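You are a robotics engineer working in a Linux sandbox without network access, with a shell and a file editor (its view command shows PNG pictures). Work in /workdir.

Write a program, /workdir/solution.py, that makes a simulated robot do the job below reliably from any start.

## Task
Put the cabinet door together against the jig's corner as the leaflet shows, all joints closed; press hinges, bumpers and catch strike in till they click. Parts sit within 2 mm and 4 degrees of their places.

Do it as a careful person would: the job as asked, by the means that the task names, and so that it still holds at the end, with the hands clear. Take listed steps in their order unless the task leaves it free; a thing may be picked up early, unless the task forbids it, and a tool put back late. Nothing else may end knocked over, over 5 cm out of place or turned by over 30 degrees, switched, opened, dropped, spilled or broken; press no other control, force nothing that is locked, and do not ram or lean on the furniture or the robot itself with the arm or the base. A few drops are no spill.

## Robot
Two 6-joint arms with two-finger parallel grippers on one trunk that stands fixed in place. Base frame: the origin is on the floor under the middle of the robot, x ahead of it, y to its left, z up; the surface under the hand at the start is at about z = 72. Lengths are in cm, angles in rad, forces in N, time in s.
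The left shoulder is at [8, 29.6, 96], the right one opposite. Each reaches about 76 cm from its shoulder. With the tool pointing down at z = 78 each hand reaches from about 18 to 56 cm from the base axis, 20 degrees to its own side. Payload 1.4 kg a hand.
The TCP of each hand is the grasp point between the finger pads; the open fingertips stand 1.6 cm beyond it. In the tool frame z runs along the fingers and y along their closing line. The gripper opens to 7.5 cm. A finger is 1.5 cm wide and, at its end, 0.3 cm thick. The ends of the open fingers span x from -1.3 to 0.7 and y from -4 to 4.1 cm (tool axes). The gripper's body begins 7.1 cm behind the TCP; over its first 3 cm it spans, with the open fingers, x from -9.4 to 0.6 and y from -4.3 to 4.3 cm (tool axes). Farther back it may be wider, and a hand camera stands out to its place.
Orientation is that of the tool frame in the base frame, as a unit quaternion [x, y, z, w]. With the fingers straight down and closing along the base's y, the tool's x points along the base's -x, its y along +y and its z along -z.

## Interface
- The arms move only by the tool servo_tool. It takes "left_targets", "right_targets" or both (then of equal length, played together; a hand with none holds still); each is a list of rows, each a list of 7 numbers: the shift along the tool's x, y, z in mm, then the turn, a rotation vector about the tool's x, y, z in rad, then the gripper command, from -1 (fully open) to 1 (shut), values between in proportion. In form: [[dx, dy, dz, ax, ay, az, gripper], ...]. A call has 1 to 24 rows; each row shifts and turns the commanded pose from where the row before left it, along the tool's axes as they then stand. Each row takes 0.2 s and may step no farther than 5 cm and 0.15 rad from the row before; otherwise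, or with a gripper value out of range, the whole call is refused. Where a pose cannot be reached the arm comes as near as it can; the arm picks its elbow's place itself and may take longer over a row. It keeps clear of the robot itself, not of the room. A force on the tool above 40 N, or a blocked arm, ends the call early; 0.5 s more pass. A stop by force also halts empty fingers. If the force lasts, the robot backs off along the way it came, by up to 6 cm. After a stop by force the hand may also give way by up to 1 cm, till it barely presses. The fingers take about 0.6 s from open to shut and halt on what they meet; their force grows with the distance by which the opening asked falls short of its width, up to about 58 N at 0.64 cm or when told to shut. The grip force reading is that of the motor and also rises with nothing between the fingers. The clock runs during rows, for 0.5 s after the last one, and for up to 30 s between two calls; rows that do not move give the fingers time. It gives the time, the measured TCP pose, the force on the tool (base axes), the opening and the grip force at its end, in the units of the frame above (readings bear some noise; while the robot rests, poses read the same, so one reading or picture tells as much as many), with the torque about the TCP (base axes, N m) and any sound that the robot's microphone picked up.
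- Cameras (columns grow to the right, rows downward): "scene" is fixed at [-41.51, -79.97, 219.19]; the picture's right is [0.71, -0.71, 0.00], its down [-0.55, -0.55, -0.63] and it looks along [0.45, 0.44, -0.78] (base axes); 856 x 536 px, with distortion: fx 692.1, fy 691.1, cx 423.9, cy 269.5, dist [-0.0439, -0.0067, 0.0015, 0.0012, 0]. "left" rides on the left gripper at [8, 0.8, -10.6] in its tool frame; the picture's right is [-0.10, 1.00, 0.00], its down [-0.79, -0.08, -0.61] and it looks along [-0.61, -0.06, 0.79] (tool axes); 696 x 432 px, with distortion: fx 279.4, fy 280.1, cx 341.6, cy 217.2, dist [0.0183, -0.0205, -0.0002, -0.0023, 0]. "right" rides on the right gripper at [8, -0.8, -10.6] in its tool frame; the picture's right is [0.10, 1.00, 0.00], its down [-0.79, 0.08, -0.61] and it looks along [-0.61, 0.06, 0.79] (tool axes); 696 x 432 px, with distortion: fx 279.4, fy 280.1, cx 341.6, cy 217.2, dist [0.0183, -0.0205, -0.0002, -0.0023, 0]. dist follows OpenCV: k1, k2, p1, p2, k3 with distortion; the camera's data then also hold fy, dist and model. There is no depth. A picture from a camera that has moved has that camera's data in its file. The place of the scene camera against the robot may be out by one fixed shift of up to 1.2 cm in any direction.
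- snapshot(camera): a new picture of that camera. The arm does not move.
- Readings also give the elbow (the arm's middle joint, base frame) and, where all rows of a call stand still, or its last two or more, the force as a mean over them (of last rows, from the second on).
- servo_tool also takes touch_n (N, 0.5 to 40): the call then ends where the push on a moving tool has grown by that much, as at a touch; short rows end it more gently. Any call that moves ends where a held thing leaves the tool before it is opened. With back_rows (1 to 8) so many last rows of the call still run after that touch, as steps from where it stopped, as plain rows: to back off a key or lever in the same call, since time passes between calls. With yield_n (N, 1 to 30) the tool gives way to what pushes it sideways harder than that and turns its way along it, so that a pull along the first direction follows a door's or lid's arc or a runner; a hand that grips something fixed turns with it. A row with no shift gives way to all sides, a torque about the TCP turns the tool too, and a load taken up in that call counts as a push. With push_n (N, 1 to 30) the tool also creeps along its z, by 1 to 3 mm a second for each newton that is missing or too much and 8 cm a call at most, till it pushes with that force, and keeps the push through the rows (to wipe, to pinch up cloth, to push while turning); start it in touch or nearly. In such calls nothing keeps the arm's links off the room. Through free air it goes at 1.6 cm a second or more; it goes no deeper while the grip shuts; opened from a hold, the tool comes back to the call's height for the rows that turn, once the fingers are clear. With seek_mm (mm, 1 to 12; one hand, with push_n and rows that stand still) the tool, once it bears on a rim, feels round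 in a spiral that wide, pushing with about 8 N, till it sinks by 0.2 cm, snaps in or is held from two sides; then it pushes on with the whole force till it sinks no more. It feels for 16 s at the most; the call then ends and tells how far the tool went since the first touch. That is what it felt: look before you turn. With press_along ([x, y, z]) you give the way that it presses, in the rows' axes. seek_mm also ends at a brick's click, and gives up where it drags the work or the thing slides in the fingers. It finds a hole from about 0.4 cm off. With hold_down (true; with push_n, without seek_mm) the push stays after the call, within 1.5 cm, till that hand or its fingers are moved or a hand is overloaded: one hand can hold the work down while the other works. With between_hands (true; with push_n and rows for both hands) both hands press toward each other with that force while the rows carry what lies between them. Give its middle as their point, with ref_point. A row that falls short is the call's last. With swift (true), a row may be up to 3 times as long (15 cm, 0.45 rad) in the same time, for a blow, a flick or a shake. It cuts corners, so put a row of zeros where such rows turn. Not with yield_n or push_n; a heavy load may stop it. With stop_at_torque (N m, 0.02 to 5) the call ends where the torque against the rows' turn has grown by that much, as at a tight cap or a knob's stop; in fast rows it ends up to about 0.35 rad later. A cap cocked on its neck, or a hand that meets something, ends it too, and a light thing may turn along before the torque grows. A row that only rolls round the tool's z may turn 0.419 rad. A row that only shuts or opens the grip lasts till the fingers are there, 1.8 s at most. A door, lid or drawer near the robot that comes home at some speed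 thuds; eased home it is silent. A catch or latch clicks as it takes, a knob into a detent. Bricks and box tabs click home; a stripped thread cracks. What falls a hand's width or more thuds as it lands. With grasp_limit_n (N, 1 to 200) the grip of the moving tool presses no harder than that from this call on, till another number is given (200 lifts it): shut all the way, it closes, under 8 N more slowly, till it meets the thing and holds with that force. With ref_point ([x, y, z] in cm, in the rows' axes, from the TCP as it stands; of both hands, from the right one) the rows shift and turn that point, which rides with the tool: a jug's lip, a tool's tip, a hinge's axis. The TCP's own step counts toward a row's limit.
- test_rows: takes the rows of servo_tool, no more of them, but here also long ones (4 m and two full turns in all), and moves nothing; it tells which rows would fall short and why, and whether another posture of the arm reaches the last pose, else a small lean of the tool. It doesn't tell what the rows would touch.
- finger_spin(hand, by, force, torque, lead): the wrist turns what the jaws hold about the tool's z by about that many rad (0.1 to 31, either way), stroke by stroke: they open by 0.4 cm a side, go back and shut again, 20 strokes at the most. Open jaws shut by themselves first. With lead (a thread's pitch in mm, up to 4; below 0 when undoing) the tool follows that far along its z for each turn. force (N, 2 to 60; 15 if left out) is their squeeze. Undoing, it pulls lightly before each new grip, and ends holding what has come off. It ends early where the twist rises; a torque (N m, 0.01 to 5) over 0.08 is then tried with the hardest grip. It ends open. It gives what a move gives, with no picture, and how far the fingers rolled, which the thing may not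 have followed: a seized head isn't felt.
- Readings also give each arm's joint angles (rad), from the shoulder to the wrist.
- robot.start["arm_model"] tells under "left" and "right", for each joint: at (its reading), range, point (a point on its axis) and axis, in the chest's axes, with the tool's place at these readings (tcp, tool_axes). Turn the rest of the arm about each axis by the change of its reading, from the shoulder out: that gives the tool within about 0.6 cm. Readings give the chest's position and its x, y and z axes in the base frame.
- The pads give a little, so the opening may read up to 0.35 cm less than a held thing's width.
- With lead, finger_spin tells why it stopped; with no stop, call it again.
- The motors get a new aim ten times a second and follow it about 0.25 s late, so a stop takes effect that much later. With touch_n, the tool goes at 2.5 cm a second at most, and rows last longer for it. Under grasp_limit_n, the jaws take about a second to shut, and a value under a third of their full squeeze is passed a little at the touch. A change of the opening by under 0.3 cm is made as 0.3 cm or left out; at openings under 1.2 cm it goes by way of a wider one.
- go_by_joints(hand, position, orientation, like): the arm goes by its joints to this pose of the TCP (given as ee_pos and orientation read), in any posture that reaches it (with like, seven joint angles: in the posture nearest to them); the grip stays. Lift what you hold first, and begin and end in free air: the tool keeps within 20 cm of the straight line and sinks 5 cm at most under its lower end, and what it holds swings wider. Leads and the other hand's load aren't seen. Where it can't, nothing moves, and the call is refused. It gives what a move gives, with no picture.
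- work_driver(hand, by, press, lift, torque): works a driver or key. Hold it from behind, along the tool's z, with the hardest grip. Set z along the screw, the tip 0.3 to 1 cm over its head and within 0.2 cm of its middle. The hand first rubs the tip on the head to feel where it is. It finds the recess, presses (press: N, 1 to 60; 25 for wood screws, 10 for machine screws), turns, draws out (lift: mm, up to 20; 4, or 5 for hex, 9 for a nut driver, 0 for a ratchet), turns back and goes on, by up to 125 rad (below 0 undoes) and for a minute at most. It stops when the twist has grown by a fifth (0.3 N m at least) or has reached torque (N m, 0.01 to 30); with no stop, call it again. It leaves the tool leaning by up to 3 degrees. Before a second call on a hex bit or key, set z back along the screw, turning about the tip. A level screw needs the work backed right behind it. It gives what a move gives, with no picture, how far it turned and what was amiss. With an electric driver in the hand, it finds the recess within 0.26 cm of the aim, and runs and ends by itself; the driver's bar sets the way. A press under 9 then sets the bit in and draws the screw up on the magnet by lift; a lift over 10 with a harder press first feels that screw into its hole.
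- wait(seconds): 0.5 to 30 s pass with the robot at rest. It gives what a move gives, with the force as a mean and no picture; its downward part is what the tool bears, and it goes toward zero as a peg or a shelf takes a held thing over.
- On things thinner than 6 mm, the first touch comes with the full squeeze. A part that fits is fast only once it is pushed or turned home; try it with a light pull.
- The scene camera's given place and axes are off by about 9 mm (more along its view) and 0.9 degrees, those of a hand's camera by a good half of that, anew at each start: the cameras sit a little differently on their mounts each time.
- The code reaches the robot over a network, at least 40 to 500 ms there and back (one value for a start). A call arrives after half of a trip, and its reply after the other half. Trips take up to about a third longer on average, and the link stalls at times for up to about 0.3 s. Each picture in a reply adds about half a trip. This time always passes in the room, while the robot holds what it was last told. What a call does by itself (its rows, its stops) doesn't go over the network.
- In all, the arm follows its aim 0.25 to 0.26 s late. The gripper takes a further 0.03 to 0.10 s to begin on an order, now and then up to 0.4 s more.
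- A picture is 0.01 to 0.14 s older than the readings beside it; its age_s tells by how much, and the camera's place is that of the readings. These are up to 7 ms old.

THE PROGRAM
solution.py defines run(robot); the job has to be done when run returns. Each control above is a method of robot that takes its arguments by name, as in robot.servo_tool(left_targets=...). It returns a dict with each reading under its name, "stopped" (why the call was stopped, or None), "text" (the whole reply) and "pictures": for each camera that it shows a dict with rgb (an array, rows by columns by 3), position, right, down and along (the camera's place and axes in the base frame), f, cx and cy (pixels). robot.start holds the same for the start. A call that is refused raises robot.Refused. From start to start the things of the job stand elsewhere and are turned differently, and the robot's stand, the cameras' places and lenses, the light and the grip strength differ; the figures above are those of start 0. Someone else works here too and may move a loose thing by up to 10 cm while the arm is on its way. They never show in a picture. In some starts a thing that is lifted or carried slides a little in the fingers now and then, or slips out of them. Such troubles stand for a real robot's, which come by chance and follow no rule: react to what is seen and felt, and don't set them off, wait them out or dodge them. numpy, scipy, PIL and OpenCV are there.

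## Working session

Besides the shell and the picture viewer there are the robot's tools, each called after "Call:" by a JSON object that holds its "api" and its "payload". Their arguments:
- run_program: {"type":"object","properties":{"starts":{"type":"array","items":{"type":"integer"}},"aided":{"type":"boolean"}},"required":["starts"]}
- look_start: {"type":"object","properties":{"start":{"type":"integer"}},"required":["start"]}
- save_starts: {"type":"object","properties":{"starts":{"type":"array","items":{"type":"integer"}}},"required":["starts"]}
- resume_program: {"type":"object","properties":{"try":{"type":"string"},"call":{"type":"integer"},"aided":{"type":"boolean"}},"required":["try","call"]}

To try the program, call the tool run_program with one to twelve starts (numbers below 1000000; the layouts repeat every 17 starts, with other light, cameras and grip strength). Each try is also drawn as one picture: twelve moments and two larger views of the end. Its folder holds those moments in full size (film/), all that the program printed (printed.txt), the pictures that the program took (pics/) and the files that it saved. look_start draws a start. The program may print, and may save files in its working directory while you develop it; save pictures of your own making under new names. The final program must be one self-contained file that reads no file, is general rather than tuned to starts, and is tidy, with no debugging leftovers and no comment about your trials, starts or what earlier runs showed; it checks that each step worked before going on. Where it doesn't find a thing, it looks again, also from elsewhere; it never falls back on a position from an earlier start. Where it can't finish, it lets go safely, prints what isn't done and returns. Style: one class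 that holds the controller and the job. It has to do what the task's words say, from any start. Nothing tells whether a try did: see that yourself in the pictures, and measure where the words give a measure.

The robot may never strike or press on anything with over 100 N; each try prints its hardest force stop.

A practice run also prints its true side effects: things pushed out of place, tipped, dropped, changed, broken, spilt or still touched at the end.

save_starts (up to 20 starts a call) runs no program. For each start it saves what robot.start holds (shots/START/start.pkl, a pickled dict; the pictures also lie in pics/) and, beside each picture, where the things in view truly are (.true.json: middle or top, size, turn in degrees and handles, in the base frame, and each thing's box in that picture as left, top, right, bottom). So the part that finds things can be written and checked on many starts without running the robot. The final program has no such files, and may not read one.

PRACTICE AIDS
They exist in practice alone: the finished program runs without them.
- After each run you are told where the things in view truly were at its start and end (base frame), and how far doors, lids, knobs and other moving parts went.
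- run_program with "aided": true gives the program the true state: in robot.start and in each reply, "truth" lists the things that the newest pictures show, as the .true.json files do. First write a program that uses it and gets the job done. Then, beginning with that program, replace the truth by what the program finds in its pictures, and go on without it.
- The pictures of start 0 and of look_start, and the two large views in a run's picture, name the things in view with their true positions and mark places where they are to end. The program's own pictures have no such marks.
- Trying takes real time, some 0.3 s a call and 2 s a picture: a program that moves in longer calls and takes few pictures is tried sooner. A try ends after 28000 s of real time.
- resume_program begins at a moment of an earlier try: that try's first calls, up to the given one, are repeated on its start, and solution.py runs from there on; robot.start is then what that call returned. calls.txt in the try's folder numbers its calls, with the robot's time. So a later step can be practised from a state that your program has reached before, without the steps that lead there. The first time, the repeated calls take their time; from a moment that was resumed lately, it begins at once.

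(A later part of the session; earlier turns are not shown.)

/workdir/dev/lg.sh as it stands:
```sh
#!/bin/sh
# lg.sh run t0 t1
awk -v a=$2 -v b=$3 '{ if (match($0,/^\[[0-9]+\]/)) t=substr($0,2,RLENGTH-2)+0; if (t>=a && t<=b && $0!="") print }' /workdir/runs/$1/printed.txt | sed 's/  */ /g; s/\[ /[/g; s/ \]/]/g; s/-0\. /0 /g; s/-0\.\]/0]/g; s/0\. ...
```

```bash
cd /workdir/dev; sed -n 401,800p src/60_handle.py; cat src/99_run.py
```

```text
            raise RuntimeError(f"no hand gets at the {kind.name}")
        self.drag(thing, shifts[(efforts + 0.6 * length(shifts)).argmin()])
        self.find_again(thing)

    # ------------------------------------------------------------ hardware

    def insert(self, step, stile, seat):
        """Feels the held part into its hole, a point in the stile's frame, by drawing it across toward the jig's corner."""
        arm, thing, before = step.arm, step.arm.held, self.clicks
        tip, upright = thing.kind.points[:, 2].min() * Z, pose(turn=rotvec(inv(stile.pose) @ step.release))
        above = self.hover(arm, step.release @ arm.grasp, 3)
        if stile.kind is CATCH_STILE:
            self.travel(arm, above)
            self.gauge(stile, arm)
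        self.travel(arm, above)
        self.check_grasp(arm)
        closing = unit((step.release @ arm.grasp)[:3, 1] * (X + Y))
        way, side, _ = turned(Z, np.clip((np.degrees(np.arctan2(closing[0], -closing[1])) + 45) % 180 - 45, 15, 75))[:3, :3].T
        frame, aim = stile.pose, np.zeros(3)

        def tool_at(shift, turn=(0, 0, 0)):
            return pose(shift + aim) @ frame @ pose(seat, turn) @ upright @ pose(-tip) @ arm.grasp

        def offset():
            return apply(thing.pose, [tip])[0] - apply(frame, [seat])[0]

        self.touch(arm, tool_at(-0.9 * way))
        for attempt, aside in enumerate((0, 0, 0.12, -0.12, 0, 0.22, -0.22, 0.06, -0.06, 0.33, -0.33)):
            view = self.snapshot(arm)
            seen = self.refit(stile, [view], loose(0.4, 0.4, 0.5, 1))
            frame = frame if seen is None else seen
            if attempt == 0:
                thing.pose = pose(-offset()[2] * Z) @ thing.pose
                self.confirm(thing, [view], np.array([[*0.3 * np.cross(closing, Z), 0, 0, 0]]), 0.4)
                arm.grasp = inv(thing.pose) @ arm.tool
            level, start = offset()[2], aside * side - 0.35 * way
            self.note(" at", offset() @ np.array([way, side, Z]).T, "way", way, "turn", np.degrees(rotvec(thing.pose @ inv(frame @ upright))))
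            self.relax(arm)
            self.move((arm, pose(0.6 * Z) @ arm.tool, tool_at(start + 0.5 * (side + way) + 1.2 * Z), tool_at(start + 0.5 * Z),
                       tool_at(start - 0.15 * Z)), pace=0.4)
            self.note(" touched", aside, offset() @ np.array([way, side, Z]).T)
            self.move((arm, tool_at(start - 0.3 * Z)), force=0.7 * way - 2 * Z)
            for drag in (1.3, 2, 3):
                self.move((arm, tool_at(start + drag * 0.45 * way - 0.45 * Z)), pace=0.1, force=drag * way - 2 * Z)
                self.note(" swept", offset() @ np.array([way, side, Z]).T)
                if offset()[2] < level - 0.12 or offset() @ way > 0.25:
                    break
            for wiggle in np.radians([0 * Z, 5 * Z, -5 * Z, 3 * side, -3 * side, 3 * way, -3 * way]):
                if level + 0.42 * tip[2] < offset()[2] < level - 0.12:
                    self.move((arm, tool_at(offset() - aim - 0.5 * Z, wiggle)), pace=0.4, force=0.7 * way - 2.5 * Z)
                    self.note(" wiggled", offset() @ np.array([way, side, Z]).T)
            self.check_hold(arm)
            if offset()[2] < level + 0.42 * tip[2] or self.clicks > before:
                shift_to(stile, pose(np.minimum(offset(), 0) * (X + Y)) @ stile.pose)
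                return
            aim -= 0.5 * (offset() @ side - aside) * side
        raise RuntimeError(f"the {thing.kind.name} doesn't go into its hole")

    def bear_down(self, arm, tool):
        """Presses straight down at a pose, harder and harder till there is a click.

        An arm that is long held far off its command counts as blocked, so the hardest push is a short one.
        A held part would slide in the fingers under that, so only bare fingertips give it.
        """
        before = self.clicks
        give = np.abs(bearing(arm, forward(arm.hand, joints_for(arm, tool)), Z) / STIFFNESS).max()
        for force in np.linspace(6, min(0.16 / give, 22), 4):
            free = self.move((arm, tool), force=-force * Z)
            self.note(" press", round(force), twist_between(tool, arm.tool)[:3], self.reply[f"{arm.hand}_ft_force"])
            if self.clicks > before or not free:
                return
        if not arm.held:
            self.play((arm, reachable_steps(arm.command, self.commands(arm, np.array([tool, tool]), -48 * Z)[[-1] * 8])))
            self.note(" jab", twist_between(tool, arm.tool)[:3], self.reply[f"{arm.hand}_ft_force"])

    def fingertips_on(self, thing, spots, attitudes=ATTITUDES, opening=0):
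        """The hand that can best bear down on each of these spots of a thing, and its pose with the fingertips at the origin."""
        tips = apply(attitudes, finger_points(0, FINGER[:1], np.linspace(0, 1, 5)).reshape(-1, 3))
        weights = np.exp(-4 * (tips[..., 2:] - tips[..., 2:].min(1, keepdims=True)))
        pads = (tips * weights).sum(1) / weights.sum(1) * (X + Y) + np.outer(lowest(attitudes), Z)
        bases, relief = pose(-pads) @ attitudes, self.relief(thing)
        tools = pose(spots)[:, None] @ bases
        levers = length(apply(bases, [WRIST + LINKS[4]])[:, 0, :2])
        costs = [(awkwardness(arm, relief, tools, opening) + 9 * (room(arm, relief - 9, pose([-1, 0, -5]) @ tools, 0) < 0.3)).max(0)
                 + levers + 10 * attitudes[:, 2, 1] ** 2 + 3 * arm.parked + np.abs(joints_for(arm, tools[0]) - arm.joints).max(1)
                 for arm in self.arms]
        side, best = np.unravel_index(np.argmin(costs), np.shape(costs))
        self.note(" fingertips", side, attitudes[best][:3, 2].round(2), np.min(costs).round(1))
        if np.isinf(np.min(costs)):
            raise RuntimeError(f"no hand can bear down on the {thing.kind.name}")
        return self.arms[side], bases[best]

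    def press(self, thing, stile):
        """Presses a piece of hardware home with the fingertips: on its head, or on a hinge's plate either side of its arm."""
        if thing.kind is HINGE:
            top, attitudes, opening = [-0.6, 0, 0.4], aimed(0, 0, 0, *grid([0, 180], np.arange(-45, 61, 5)).T), 3.6
        else:
            top, attitudes, opening = (thing.kind.points[:, 2].max() + 0.2) * Z, ATTITUDES, 0
        spot = apply(thing.pose, [top])
        arm, base = self.fingertips_on(thing, spot, attitudes, opening)
        tool = pose(spot[0]) @ base
        self.set_fingers(3.6, arm)
        self.travel(arm, self.hover(arm, tool, 3))
        view = self.snapshot(arm)
        seen = self.refit(stile, [view], loose(0.6, 0.4, 0, 2), 0.8)
        if seen is not None:
            view.pose, tool = stile.pose @ inv(seen) @ view.pose, seen @ inv(stile.pose) @ tool
        if self.refit(thing, [view], loose(0.1, 0, 0, 0)) is None:
            raise RuntimeError(f"the {thing.kind.name} isn't in its hole")
        self.set_fingers(opening, arm)
        self.descend(arm, pose(-0.2 * Z) @ tool, 0.9)
        self.bear_down(arm, pose(-0.3 * Z) @ tool)
        self.relax(arm)
        self.lift(arm, min(top_of(thing) - spot[0, 2] + 4, 8))

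    def drag(self, thing, shift):
        """Draws a board over the bench with the fingertips pressed on its middle."""
        top = apply(thing.pose, [thing.kind.half[2] * Z + 0.8 * X * (thing.kind is CATCH_STILE)])[0]
        arm, base = self.fingertips_on(thing, [top, top + shift])
        self.set_fingers(0, arm)
        self.travel(arm, self.hover(arm, pose(top) @ base, 3))
        self.touch(arm, pose(top) @ base)
        start, way = arm.tool, unit(shift)
        self.move((arm, pose(-0.4 * Z) @ start), force=-6 * Z)
        for pull in (2, 3.5, 5):
            self.move((arm, pose(shift - 0.4 * Z) @ start), pace=0.5, force=pull * way - 6 * Z)
            self.note(" dragged", shift, twist_between(start, arm.tool))
            if (arm.tool - start)[:3, 3] @ way > length(shift) - 0.3:
                break
        self.move((arm, pose(-0.2 * Z) @ arm.tool), force=-4 * Z)
        self.relax(arm)
        shift_to(thing, pose((arm.tool - start)[:3, 3] * (X + Y)) @ thing.pose)
        self.lift(arm, 4)

    # ------------------------------------------------------------ pushing

    def behind(self, thing, way, travel):
        """Brings the shut fingertips down behind a board; returns the hand and the pose at which they would meet it."""
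        kind, relief, around = thing.kind, self.relief(thing), self.relief()
        along, side = np.round(way @ thing.pose[:3, :3]), np.cross(Z, way)
        piece = min(kind.pieces, key=lambda piece: (piece @ along).min())
        face = apply(thing.pose, [along * (piece @ along).min()])[0]
        floor = max(under(around, face - 0.7 * way)[0], 0) + 0.3
        tips = apply(ATTITUDES, gripper_points(0)[0][:176]) + np.outer(floor - lowest(ATTITUDES), Z)[:, None]
        ahead = np.where(tips[..., 2] < apply(thing.pose, piece)[:, 2].max() + 0.1, tips @ way, -9)
        lead, touching = ahead.max(1), ahead > ahead.max(1, keepdims=True) - 0.05
        middle = (tips @ side * touching).sum(1) / touching.sum(1)
        width = np.where(touching, tips @ side - middle[:, None], 0).max(1)
        overhang = lead - ahead.max(1, where=tips[..., 2] < floor + 0.4, initial=-9)
        asides = np.array([[0.3], [0.8]])
        tools = pose(face * (X + Y) - np.outer(lead, way) - np.outer(middle, side) + np.outer(floor - lowest(ATTITUDES), Z)
                     - asides[..., None] * (X + Y - np.abs(way))) @ ATTITUDES
        starts, ends = pose(-0.7 * way) @ tools, pose((travel - 0.8) * way) @ tools
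        costs = np.array([awkwardness(arm, around, starts, 0) + awkwardness(arm, relief, ends, 0, 1) + 2 * arm.parked
                          + np.abs(joints_for(arm, starts) - arm.joints).max(-1) / 2 for arm in self.arms])
        costs += 4 * (1 + ATTITUDES[:, 2, 2]) + 20 * overhang - width + asides
        hand, *best = np.unravel_index(costs.argmin(), costs.shape)
        if np.isinf(costs.min()):
            raise RuntimeError(f"no hand can push the {kind.name}")
        arm, tool = self.arms[hand], tools[tuple(best)]
        self.note(" push", kind.name, way, arm.hand, "cost", costs.min().round(1), "tool", tool[:3, 2], tool[:3, 0], "aside", best[0], "travel %.2f" % travel)
        self.set_fingers(0, arm)
        self.travel(arm, self.hover(arm, pose(-0.7 * way) @ tool, 3))
        self.descend(arm, pose(-0.7 * way) @ tool, 0.6)
        return arm, tool

    def push(self, thing, way, force):
        """Pushes a board along x or y to its goal: till it stands against this force, or with no force by sight."""
        start, travel = thing.pose, (thing.goal - thing.pose)[:3, 3] @ way
        if not force and travel < -0.2:
            return
        arm, tool = self.behind(thing, way, travel)
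        end = pose(travel * way) @ tool

        def short():
            return (end - arm.tool)[:3] @ np.r_[FINGERTIP, 1] @ way

        if force:
            self.move((arm, end), pace=0.5, force=way)
            self.move((arm, end), force=force * way)
            self.note(" pushed", twist_between(end, arm.tool))
        else:
            aim = pose(-0.45 * way) @ end
            self.move((arm, aim), pace=0.4)
            thing.pose = pose(max(travel - short(), 0) * way) @ start
            view, tip = self.snapshot(arm), apply(arm.tool, [FINGERTIP])[0]
            end = pose((0.05 + (tip - apply(self.correction(view, tip), [tip])[0]) @ way) * way) @ end
            while 0.04 < short() and (aim - end)[:3, 3] @ way < 1.5:
                aim = pose(np.clip(0.7 * short(), 0.06, 0.4) * way) @ aim
                self.move((arm, aim), pace=0.4)
                self.note("  short %.2f" % short(), twist_between(aim, arm.tool)[:3])
        shift_to(thing, pose(max(travel - max(short(), 0), 0) * way + way[0] * (thing.goal - start)[2, 3] * Z) @ start)
        self.move((arm, pose(-0.5 * way) @ arm.tool), pace=1)
        self.lift(arm, 4)
        self.gauge(thing, arm)

    # ------------------------------------------------------------ the steps of the job

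    def let_go(self):
        """Frees the hands and lifts them; a held thing is laid down where it was taken from."""
        for arm in self.arms:
            if arm.held and arm.opening > 0.5 and not arm.held.home:
                self.relax(arm)
                self.lift(arm, 4)
                self.put(arm, arm.origin)
            elif arm.held:
                self.release(arm)
            elif arm.tool[2, 3] < 8:
                self.relax(arm)
                self.lift(arm, 4)

    def attempt(self, step, thing, *details):
        """Does a step with a thing. If it fails, the hands let go, the thing is looked for, and the step begins anew."""
        for count in range(4):
            try:
                if count:
                    self.let_go()
                    if thing.home:
                        return
                    self.find_again(thing)
                return step(thing, *details)
            except self.troubles as error:
                self.note("FAILED", repr(error))
                if count == 3:
                    raise

    def choose(self, kind, goals):
        """Of the loose things of a kind, the one that lies on top and is the easiest to take to a goal."""
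        def effort(thing):
            step = self.plan(thing, goals, np.zeros(len(goals)))
            return (step.cost if step else 99) - 30 * top_of(thing) * (kind is PLANK)

        things = [thing for thing in self.all(kind) if not thing.home]
        return min(things, key=effort) if len(things) > 1 else things[0]

    def put_aside(self, thing):
        """Takes a piece of hardware off the jig."""
        _, stile, seat = next(row for row in SEATS if row[0] is thing.kind)
        goal = next(row[1] for row in DOOR if row[0] is stile) @ pose([seat])
        step = self.fetch(thing, goal, np.zeros(1), aside=True)
        self.put(step.arm, step.release)

    def seated(self, thing):
        """Whether a board is in its place; if it doesn't seem so, it is measured again from above."""
        def within():
            self.note("SEATED", thing.kind.name, twist_between(thing.goal, thing.pose) * np.repeat([1, 57], 3))
            play = 0.5 if thing.kind is PLANK else 0.3
            return (np.abs(twist_between(thing.goal, thing.pose)) < [play, play, 0.3, 0.1, 0.1, 0.04]).all()

        if not within():
            self.gauge(thing)
        return within()

    def fit_board(self, thing, offsets, pushes):
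        """Lays a board into the jig and pushes it home."""
        goal = thing.goal
        off = min(length(twist_between(goal, frame) * np.repeat([1, 15], 3)) for frame in thing.pose @ thing.kind.turns)
        if off > length(offsets[0]) + 0.5:
            step = self.fetch(thing, pose(offsets) @ goal, np.arange(len(offsets)))
            self.put(step.arm, step.release)
            self.gauge(thing, step.arm)
        thing.pose = min(thing.pose @ thing.kind.turns, key=lambda frame: length(rotvec(frame @ inv(goal))))
        for _ in range(2):
            for way, force in pushes:
                self.push(thing, way, force)
            if self.seated(thing):
                thing.pose, thing.home = goal, True
                return
        raise RuntimeError(f"the {thing.kind.name} doesn't go home")

    def mount(self, thing, stile, seat):
        """Puts a piece of hardware into its hole and presses it home."""
        before = self.clicks
        try:
            step = self.fetch(thing, pose([[0, 0, 0 if thing.kind is HINGE else 0.4]]) @ stile.pose @ pose(seat), np.zeros(1))
            self.insert(step, stile, seat)
            if thing.kind is HINGE and self.clicks == before:
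                self.bear_down(step.arm, pose(-0.2 * Z) @ step.arm.tool)
            self.release(step.arm)
            thing.pose = stile.pose @ pose(seat)
            for _ in range(2):
                if self.clicks == before:
                    self.press(thing, stile)
        finally:
            thing.home = self.clicks > before
        if not thing.home:
            raise RuntimeError(f"the {thing.kind.name} doesn't click in")

    def clear_jig(self):
        for thing in self.things[2:]:
            if thing.kind in HARDWARE and near_jig(apply(thing.pose, thing.kind.points), 0):
                self.attempt(self.put_aside, thing)

    def build(self):
        for kind, goal, offsets, pushes in DOOR[sum(thing.home for thing in self.things):]:
            thing = self.choose(kind, pose(offsets) @ goal)
            thing.goal = goal
            self.attempt(self.fit_board, thing, offsets, pushes)
            if len(self.anchors) < 3:
                self.anchors.append(thing)
            self.checkpoint(f"b{sum(thing.home for thing in self.things)}")

    def fit_hardware(self):
        for kind, stile, seat in SEATS[sum(len(thing.riders) for thing in self.things):]:
            stile = self.all(stile)[0]
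            thing = self.choose(kind, stile.pose @ pose([seat]))
            self.attempt(self.mount, thing, stile, np.array(seat))
            thing.pose = stile.pose @ pose(seat)
            stile.riders.append(thing)
            self.checkpoint(f"h{sum(len(thing.riders) for thing in self.things)}")

    def checkpoint(self, name):
        pass

    def close_up(self):
        """Pushes the frame together again, as fitting the hardware may have drawn it apart, and measures it."""
        hinge_stile, catch_stile = self.all(HINGE_STILE) + self.all(CATCH_STILE)
        for _ in range(3):
            try:
                self.gauge(catch_stile)
                for stile, way in ((hinge_stile, Y), (catch_stile, Y), (catch_stile, X)):
                    self.push(stile, way, 5)
                rail = min(self.all(RAIL), key=lambda rail: rail.pose[1, 3])
                self.gauge(rail)
                if rail.pose[1, 3] < rail.goal[1, 3] - 0.25:
                    self.push(rail, Y, 0)
                if all(map(self.seated, (hinge_stile, rail, catch_stile))):
                    return
            except self.troubles as error:
                self.note("FAILED", repr(error))
                self.let_go()
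        raise RuntimeError("the frame's joints don't stay closed")

    def park(self, arm):
        side = HANDS[arm.hand]
        self.go(arm, base_of(arm) @ aimed(26, 50 * side, 92, 35 * side))
        arm.parked = True

    def leave(self):
        """Frees the hands after a failure. What cannot be laid back is lowered onto whatever is under it."""
        with contextlib.suppress(*self.troubles):
            self.let_go()
        for arm in self.arms:
            with contextlib.suppress(*self.troubles):
                if arm.held:
                    points = apply(arm.held.pose, outline(arm.held.kind))
                    self.touch(arm, pose((under(self.relief(), points)[:, 0] - points[:, 2]).max() * Z) @ arm.tool)
                    self.release(arm)

    def run(self):
        try:
            self.calibrate_cameras()
            self.calibrate_arms()
            self.survey()
            self.checkpoint("cal")
            self.clear_jig()
            self.checkpoint("clear")
            self.build()
            self.fit_hardware()
            self.close_up()
            print("The door is together, and its hardware has clicked in.")
        except self.troubles as error:
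            missing = [kind.name for kind in (*BOARDS, *HARDWARE)]
            for thing in self.things:
                if thing.home:
                    missing.remove(thing.kind.name)
            print(f"Not done: {error}. Still to be fitted: {', '.join(missing) or 'nothing'}.")
            self.checkpoint("x")
            self.leave()
        self.checkpoint("end")
        for arm in self.arms:
            with contextlib.suppress(*self.troubles):
                self.park(arm)


def run(robot):
    DoorJob(robot).run()
```

```bash
cd /workdir/runs; ls | tail -12; for r in 040_*; do echo $r $(grep -a '^END' $r/printed.txt) $(grep -a CHECKPOINT $r/printed.txt | awk '{printf "%s:%d ",$2,$6}'); done; echo; grep -ah -A1 ' closed' 040_*/printed.txt 039_*/printed.txt 038_*/printed.txt | grep -a -B1 'fit bumper' | grep -a closed | awk '{print $3}' | sort | uniq -c | tr '\n' ' '; echo; cat /workdir/dev/s1.py; cat /workdir/dev/p6.py
```

```text
037_start50
038_start37
039_start37
040_start51
040_start52
040_start54
040_start55
040_start56
040_start57
040_start63
040_start65
040_start67
040_start51 END cpu 296 wall 6043 home hrrppphhcc cal:222 clear:223 b1:347 b2:442 b3:536 b4:629 b5:757 b6:936 b7:1153 h1:1344 h2:1511 h3:1607 x:2489 end:2494
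040_start52 END cpu 136 wall 1012 home cal:205 x:337 end:338
040_start54 END cpu 189 wall 3287 home hrp cal:232 clear:287 b1:425 b2:521 b3:667 x:1357 end:1358
040_start55 END cpu 279 wall 5225 home hcrrpphhbcpb cal:384 clear:494 b1:621 b2:707 b3:808 b4:951 b5:1070 b6:1225 b7:1327 h1:1456 h2:1631 h3:1709 h4:1896 h5:2110 end:2212
040_start56 END cpu 262 wall 5536 home hcrrppphbbch cal:203 clear:268 b1:371 b2:462 b3:554 b4:649 b5:764 b6:879 b7:975 h1:1090 h2:1319 h3:1482 h4:1913 h5:2081 end:2181
040_start57 END cpu 253 wall 4712 home hcrrpphhcp cal:348 clear:410 b1:539 b2:643 b3:745 b4:843 b5:1012 b6:1186 b7:1293 h1:1557 h2:1743 h3:1841 x:1962 end:1968
040_start63 END cpu 242 wall 3773 home hcrrppph cal:204 clear:256 b1:365 b2:496 b3:601 b4:692 b5:802 b6:921 b7:1017 h1:1490 x:1537 end:1538
040_start65 END cpu 144 wall 1995 home cal:203 clear:331 x:797 end:798
040_start67 END cpu 460 wall 8505 home hcrrppphch cal:294 clear:364 b1:498 b2:598 b3:709 b4:807 b5:940 b6:1129 b7:1230 h1:1454 h2:1692 h3:1843 crash:3841

      1 1.09       4 1.25       1 1.27       2 1.28       9 1.3       1 1.32       1 1.33       1 1.35       1 1.5 
# board refits in all views: old share, new share
from devrun import *
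import collections
for run in sys.argv[1:]:
    j=restore(f'/workdir/runs/{run}/ck_cal.pkl',None); out=[]
    for v in views(run):
        if v.bench is None or v.time<j.reply['time']: continue
        j.things=v.things; tool=v.pose@inv(v.mount)
        c=[t for t in v.things[2:] if t.kind.rims is not None and t.kind is not BLOCK and not t.home]
        if not c: continue
        t=min(c,key=lambda t:length(apply(t.pose,outline(t.kind))-tool[:3,3]).min())
        if length(apply(t.pose,outline(t.kind))-tool[:3,3]).min()>9: continue
        load(v); k=exposed(t,j.relief(t)); k0=SimpleNamespace(**{**vars(k),'lengthwise':0*X})
        f,s=fit_edges(k,t.pose,[v],loose(.6,.2,0.5,4)); f,s0=fit_edges(k0,t.pose,[v],loose(.6,.2,0.5,4))
        e=k.rims[project(v,apply(f,k.rims[:,0]))[1]]; n=(np.abs(e[:,1]@k.lengthwise)<.7).sum()
        out.append((v.time,t.kind.name,s0,s,n)); del v.rgb,v.tones,v.clear
    print(run,len(out),'| '.join('%.0f %s %.2f>%.2f n%d'%o for o in out if o[3]<min(.6,o[2]-.01) or o[4]<4))
# whole job on a kinematic fake robot: plans and routes
from p2 import *
import door as D
D.FRICTION[:]=0
class Fake:
    class Refused(Exception): pass
    def __init__(s,j):
        s.j=j;s.t=0;s.n=0;s.p={a.hand:a.reading for a in j.arms};s.o={a.hand:a.opening for a in j.arms};s.w={};s.heard=''
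    def rep(s):
        r=dict(stopped=None,time=s.t,text=s.heard);s.heard='';s.n+=1;s.t+=.3
        for h,p in s.p.items():
            r[h+'_ee_pos']=p[:3,3];r[h+'_orientation']=Rotation.from_matrix(p[:3,:3]).as_quat();r[h+'_joint angles']=np.insert(inverse(h,p),2,0);r[h+'_opening']=s.o[h];r[h+'_ft_force']=0
        return r
    def servo_tool(s,**kw):
        for h in HANDS:
            rows=kw.get(h+'_targets')
            if rows is None: continue
            for r in np.array(rows):
                assert length(r[:3])<=50 and length(r[3:6])<=.15
                s.p[h]=s.p[h]@pose(r[:3]/10,r[3:6])
                if slack(inverse(h,s.p[h]))<0: print('   !!UNREACH',h,inverse(h,s.p[h]))
            s.o[h]=(1-r[6])/2*7.5
            if s.o[h]<.01: s.o[h]=s.w.get(h,0)
            else: s.w.pop(h,0) if not s.picking else 0
            n=len(rows)
        s.t+=.5+.2*n
        return s.rep()
    picking=False
    def wait(s,seconds): s.t+=seconds; return s.rep()
    def go_by_joints(s,**k): return s.rep()
QUIET=('  fit',' closed',' in hand',' put',' at',' touched',' swept',' wiggled',' press',' pushed','  short','SEATED',' ground',' dragged',' jab',' push')
DoorJob.note=lambda s,*w:0 if w[0].startswith(QUIET) else print('  [%.0f]'%s.robot.t,*w)
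DoorJob.snapshot=lambda s,a:(s.robot.wait(1.5),SimpleNamespace(pose=np.eye(4)))[1]
DoorJob.refit=lambda s,t,*a,**k:t.pose
DoorJob.correction=lambda s,*a:np.eye(4)
DoorJob.find_again=lambda s,t:s.look(t.pose[:3,3],24,2)
def wrap(name,f):
    o=getattr(DoorJob,name); setattr(DoorJob,name,lambda s,*a,**k:f(o,s,*a,**k))
def pick(o,s,t,step):
    s.robot.w[step.arm.hand]=step.width-.1; s.robot.picking=True
    try: return o(s,t,step)
    finally: s.robot.picking=False
wrap('pick',pick)
def touch(o,s,arm,tool): s.descend(arm,tool,1); return 0
wrap('touch',touch)
def push(o,s,t,way,force):
    p=t.pose;o(s,t,way,force); d=(t.goal-p)[:3,3]; shift_to(t,pose(d*way+way[0]*d*Z)@p)
wrap('push',push)
def drag(o,s,t,sh): p=t.pose;print('   DRAG',sh);o(s,t,sh);t.pose=pose(sh)@p
wrap('drag',drag)
def insert(o,s,step,stile,seat):
    p=stile.pose;s.travel(step.arm,s.hover(step.arm,step.release@step.arm.grasp,3));s.descend(step.arm,step.release@step.arm.grasp,1)
wrap('insert',insert)
def bear(o,s,arm,tool):
    give=np.abs(bearing(arm,forward(arm.hand,joints_for(arm,tool)),Z)/STIFFNESS).max(); print('     static %.0f N'%(.16/give),'q3 %.2f'%arm.joints[2])
    s.clicks+=not arm.held
wrap('bear_down',bear)
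oroute=D.route
def route(arm,relief,goal,load):
    t0=time.time();way=oroute(arm,relief,goal,load); dt=time.time()-t0
    path=np.concatenate([between(arm,*p,np.linspace(0,1,25)) for p in zip(way,way[1:])])
    r=room(arm,relief,path,arm.opening,load,0); away=length(twist_between(np.array([arm.tool,goal])[:,None],path)*np.repeat([1,12],3)).min(0)
    bad=np.minimum(.45,.2*away-.3)-r
    if bad.max()>0.1 or dt>4: print('     ROUTE',arm.hand,'short %.2f at %d/%d away %.1f room %.2f'%(bad.max(),bad.argmax(),len(path),away[bad.argmax()],r[bad.argmax()]),arm.tool[:3,3],goal[:3,3],'dt %.1f'%dt,'held' if arm.held else '')
    return way
D.route=route
REAL={int(f.split('start')[1].split('/')[0])%17:f for f in sorted(glob.glob('/workdir/runs/0[34][0-9]_start*/ck_cal.pkl')) if f.split('/')[3]>='037'}
REAL={**{int(f[9:-4]):f for f in glob.glob('cache/cal*.pkl')},**{k:f for k,f in REAL.items() if f.split('/')[3]>='040'}}
for i in map(int,sys.argv[1:]):
    if i in REAL: j=restore(REAL[i],None)
    else:
        j=synth(i,False); j.clutter[(j.clutter<4)]=BENCH; j.anchors=j.things[:1]
        if len(j.all(PLANK))<3: j.things.append(thing_at(PLANK,pose([-15,15,-.3])))
        for t in j.things: t.home=False
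    print('layout',i,CORN[i],'real' if i in REAL else '',flush=True); t0=time.time()
    j.robot=Fake(j);j.troubles=(RuntimeError,)
    for a in j.arms: a.command=a.reading;a.trim*=0;a.held=None;a.asked=a.opening
    j.read(j.robot.rep())
    try:
        j.clear_jig(); j.build(); j.fit_hardware(); j.close_up()
        for a in j.arms: j.park(a)
    except RuntimeError as e: print('FAIL',e)
    print('cpu %.0f'%(time.time()-t0),'calls',j.robot.n,'t %.0f'%j.robot.t,flush=True)
```

```bash
cd /workdir/runs; for k in 'hinge stile' 'catch stile' rail plank hinge bumper 'catch strike'; do echo -n "$k: "; grep -ahE "  fit $k [0-9]" 040_*/printed.txt | sed -E "s/.*fit $k ([0-9.]+).*/\1/" | python3 -c "
import sys,numpy as np
a=np.array([float(x) for x in sys.stdin]); print(len(a),np.histogram(a,np.arange(0,1.11,.1))[0])"; done; sh /workdir/dev/lg.sh 040_start55 1709 2112 170
```

```text
hinge stile: 70 [ 0  2  0  1  1  2  4  3 18 39  0]
catch stile: 116 [ 0  0  0  0  1  1 14 15 33 52  0]
rail: 97 [ 0  0  0  1  2  0  5 19 19 51  0]
plank: 153 [ 0  0  1  1  2  3  7 15 56 68  0]
hinge: 120 [ 2  0  3  3 14 12 11 15 20  9 13]
bumper: 114 [14  2 11 12 15 18 15  6 11  6  2]
catch strike: 37 [ 0  0  0  1  1  0  6  2  3  6 10]
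[1710] plan bumper l inf = inf+2.4+inf+0.0 GOAL [-21.2 -2.5 1.9] 1.0 z [-0.79 0.61 0.] [0 0.61 0.79] cam 0.0 0.6 w 1.4 0.6 
[1710] plan bumper r 31.7 = 1.3+0.0+1.3+29.1 stage [-14. -14. 1.9] 0.0 z [-0.13 0 -0.99] [-0.11 -0.07 -0.99] cam 0.1 0.1 w 1.4 1.1 
[1721] fit bumper 0.76 0.67 [0.13 -0.32 0 0 0 0.04] [-13.62 -55.82 0.1]
[1731] ground 0.17901682451649759
[1732] fit bumper 0.81 0.83 [0.03 -0.08 0 0 0 0.08] [-13.59 -55.9 0.28]
[1741] closed 1.3 [0.08 -0.04 -0.03 0 -0.01 0.]
[1744] fit bumper 0.53 0.62 [-0.01 0 -0.01 0 0.01 0.] [-13.63 -55.93 4.31]
[1744] in hand True 1.3 [1.33 0 0.3]
[1754] fit bumper 0.81 0.74 [-0.01 -0.01 -0.01 0 0.01 0] [-13.83 -13.87 4.96]
[1754] in hand True 1.28 [1.34 0.01 0.3]
[1760] put -0.12 [0.08 0.08 -0.11 0.01 0 0]
[1765] plan bumper l 21.1 = 4.2+2.1+14.8+0.0 GOAL [-21.2 -2.5 2.3] 1.0 z [0.53 0.3 -0.79] [-0.21 -0.77 -0.61] cam 0.6 -0.8 w 1.4 1.1 
[1785] fit bumper 0.88 0.69 [-0.34 -0.23 0 0 0 0.06] [-14.21 -14.14 1.92]
[1799] ground 0.399438745839489
[1800] fit bumper 0.34 0.34 [0.11 -0.08 0 0 0 -0.12] [-14.11 -14.22 2.32]
[1808] closed 1.28 [0.04 0.02 0 0 0 0.]
[1812] fit bumper 0.29 0.5 [-0.16 -0.08 -0.03 -0.01 0.03 0] [-14.2 -14.19 6.38]
[1812] in hand True 1.28 [1.21 0 1.02]
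[1820] anchor 0.79 [0.07 -0.13 0.03 -0.18 -0.11 -0.04]
[1820] fit catch stile 0.84 0.84 [-0.02 -0.04 0 0 0 0.] [-20.32 -14.03 0.95]
[1824] fit bumper 0.03 0.78 [-0.01 0.02 -0.05 0.02 0 0] [-21.23 -2.36 5.12]
[1824] in hand False 1.28 [1.21 0 1.02]
[1830] fit catch stile 0.8 0.8 [0.01 -0.4 0.03 -0.01 0 0.] [-20.3 -14.44 0.98]
[1830] fit bumper 0.09 0.58 [0.05 0.17 0 0 0 0.] [-21.65 -3.45 2.75]
[1830] at [-0.78 0.21 0.] way [0.26 0.96 0.] turn [-0.84 1.15 -0.29]
[1836] touched 0 [-0.35 -0.04 0.02]
[1840] swept [-0.18 -0.18 0.01]
[1844] swept [0.27 -0.2 -0.01]
[1845] fit catch stile 0.83 0.83 [0.23 -0.28 0.02 -0.01 0 0.01] [-20.08 -14.31 0.97]
[1845] at [0.12 -0.1 -0.01] way [0.26 0.96 0.] turn [-1.77 -0.12 -0.7]
[1851] touched 0 [-0.27 -0.04 0.02]
[1855] swept [-0.2 -0.08 -0.01]
[1859] swept [-0.07 -0.08 -0.02]
[1863] swept [0.79 -0.04 -0.33]
[1864] wiggled [0.61 0 -0.57]
[1870] fingertips 0 [-0.07 -0.25 -0.97] 4.1
[1876] restless 0.1048808848170141
[1877] fit catch stile 0.91 0.91 [0.01 -0.13 -0.09 0 0 0.] [-20.31 -14.16 0.86]
[1877] fit bumper 0.39 0.48 [0.04 0.03 0 0 0 0.] [-21.23 -2.5 1.9]
[1886] press 6 [-0.02 0.07 0.22] [-0.7, -1.0, 10.1]
[1887] press 11 [-0.01 0.09 0.17] [-1.3, 1.1, 16.0]
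[1889] press 17 [-0.03 0.03 0.17] [-1.9, 1.2, 20.3]
[1890] press 22 [-0.13 0.25 0.03] [-0.9, -0.6, 26.7]
 [1891.3] TEXT heard: snap | stopped in row 2 (left hand): the force on the tool passed its limit at 49 N (the readings are from after the stop); the commanded pose is no
[1891] STOPPED stopped in row 2 (left hand): the force on the tool passed its limit at 49 N (the readings are from after the stop); the commanded pose is now the measured
[1892] jab [-0.09 0.14 0.22] [-0.4, -0.3, 0.1]
CHECKPOINT h4 call 979 t 1896.9
 cpu 238 rss 315
[1897] plan bumper r 46.3 = 16.1+1.1+2.4+26.7 stage [-16.5 -37. 0.1] 0.0 z [0.65 0.16 -0.74] [0.58 -0.33 -0.74] cam -0.7 -0.7 w 1.4 1.4 SKEW -30
[1919] fit bumper 0.53 0.58 [-0.24 -0.14 0 0 0 -0.32] [16.2 -38.51 0.01]
[1919] plan bumper r 43.8 = 13.6+1.1+2.4+26.7 stage [-16.5 -37. 0.1] 0.0 z [0.65 0.18 -0.74] [0.58 -0.33 -0.74] cam -0.7 -0.7 w 1.4 0.9 SKEW -10
[1931] fit bumper 0.5 0.46 [0.16 -0.03 0 0 0 -0.11] [16.35 -38.54 0.01]
[1953] ground -0.06954219670215323
[1954] fit bumper 0.48 0.72 [-0.03 0.14 0 0 0 0] [16.32 -38.39 -0.06]
[1966] closed 1.5 [-0.03 -0.04 -0.05 0 0 0]
[1970] fit bumper 0.35 0.58 [0.01 0.01 0.02 0 0 0.] [16.15 -38.43 3.42]
[1970] in hand True 1.5 [0.96 0.01 -0.4]
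[1982] fit bumper 0.08 0.35 [0.01 0 0.02 0 0 0.] [-16.6 -37.09 2.85]
[1982] in hand False 1.5 [0.96 0.01 -0.4]
[1988] put 0.09 [0.66 0.05 0.1 0 -0.03 -0.01]
[2004] again bumper 0.52 [-15.66 -37.18 0.09]
[2004] find bumper 0.76 [-15.67 -37.48 0.11] [0.98 -0.21 0.]
[2004] find bumper 0.01 [-25.57 -29.65 0.69] [0.48 -0.88 0.]
[2004] find bumper 0.0 [-10.38 -47. 1.39] [0 0 -1.]
[2004] find bumper 0.0 [-9.95 -39.04 0.92] [-0.7 -0.72 0.]
[2004] plan bumper r 19.8 = 2.5+2.1+15.2+0.0 GOAL [-21.4 -25.5 2.3] 1.0 z [-0.6 0.13 -0.79] [0 0.79 -0.61] cam 0.6 -0.8 w 1.4 1.9 
[2016] fit bumper 0.63 0.63 [0.04 0.04 0 0 0 0.03] [-15.63 -37.43 0.11]
[2031] ground 0.0903345911642719
[2032] fit bumper 0.8 0.75 [0.11 -0.06 0 0 0 0.] [-15.51 -37.49 0.2]
[2044] closed 1.28 [0.06 0.02 0.08 0 0 0.]
[2047] fit bumper 0.46 0.58 [-0.04 0.01 0.01 0 0.01 0] [-15.87 -37.49 4.3]
[2047] in hand True 1.28 [1.26 0 1.23]
[2057] anchor 0.86 [0.07 0.06 0.08 -0.2 0.59 -0.2]
[2057] fit catch stile 0.74 0.74 [0.09 0.24 0 0 0 0.] [-20.22 -13.79 0.95]
[2061] fit bumper 0.42 0.48 [0 -0.01 -0.03 -0.01 0 0] [-20.95 -25.39 5.44]
[2061] in hand True 1.28 [1.27 0.01 1.24]
[2071] fit catch stile 0.63 0.63 [-0.01 0.19 0.05 0 0 0] [-20.23 -13.6 1.]
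[2071] fit bumper 0.17 0.61 [0 0.5 0 0 0 0.] [-21.15 -25.2 2.9]
[2071] at [-0.53 -0.28 0.] way [0.26 0.97 0.] turn [2.06 -1.03 0.43]
[2076] touched 0 [-0.35 -0.3 -0.09]
[2081] swept [-0.11 0.04 -0.7]
[2086] fingertips 1 [-0.07 0.25 -0.97] 4.1
[2092] fit catch stile 0.82 0.82 [-0.01 -0.16 0.02 0 0 -0.01] [-20.3 -14.04 0.97]
[2092] fit bumper 0.63 0.41 [0.04 0.26 0 0 0 0.] [-21.27 -25.13 1.9]
[2103] press 6 [-0.2 -0.17 0.17] [0.6, 0.1, 9.4]
 [2105.0] TEXT heard: snap
[2105] press 11 [-0.15 -0.12 0.11] [-0.5, -0.2, 14.9]
CHECKPOINT h5 call 1095 t 2110.1
 cpu 267 rss 315
```

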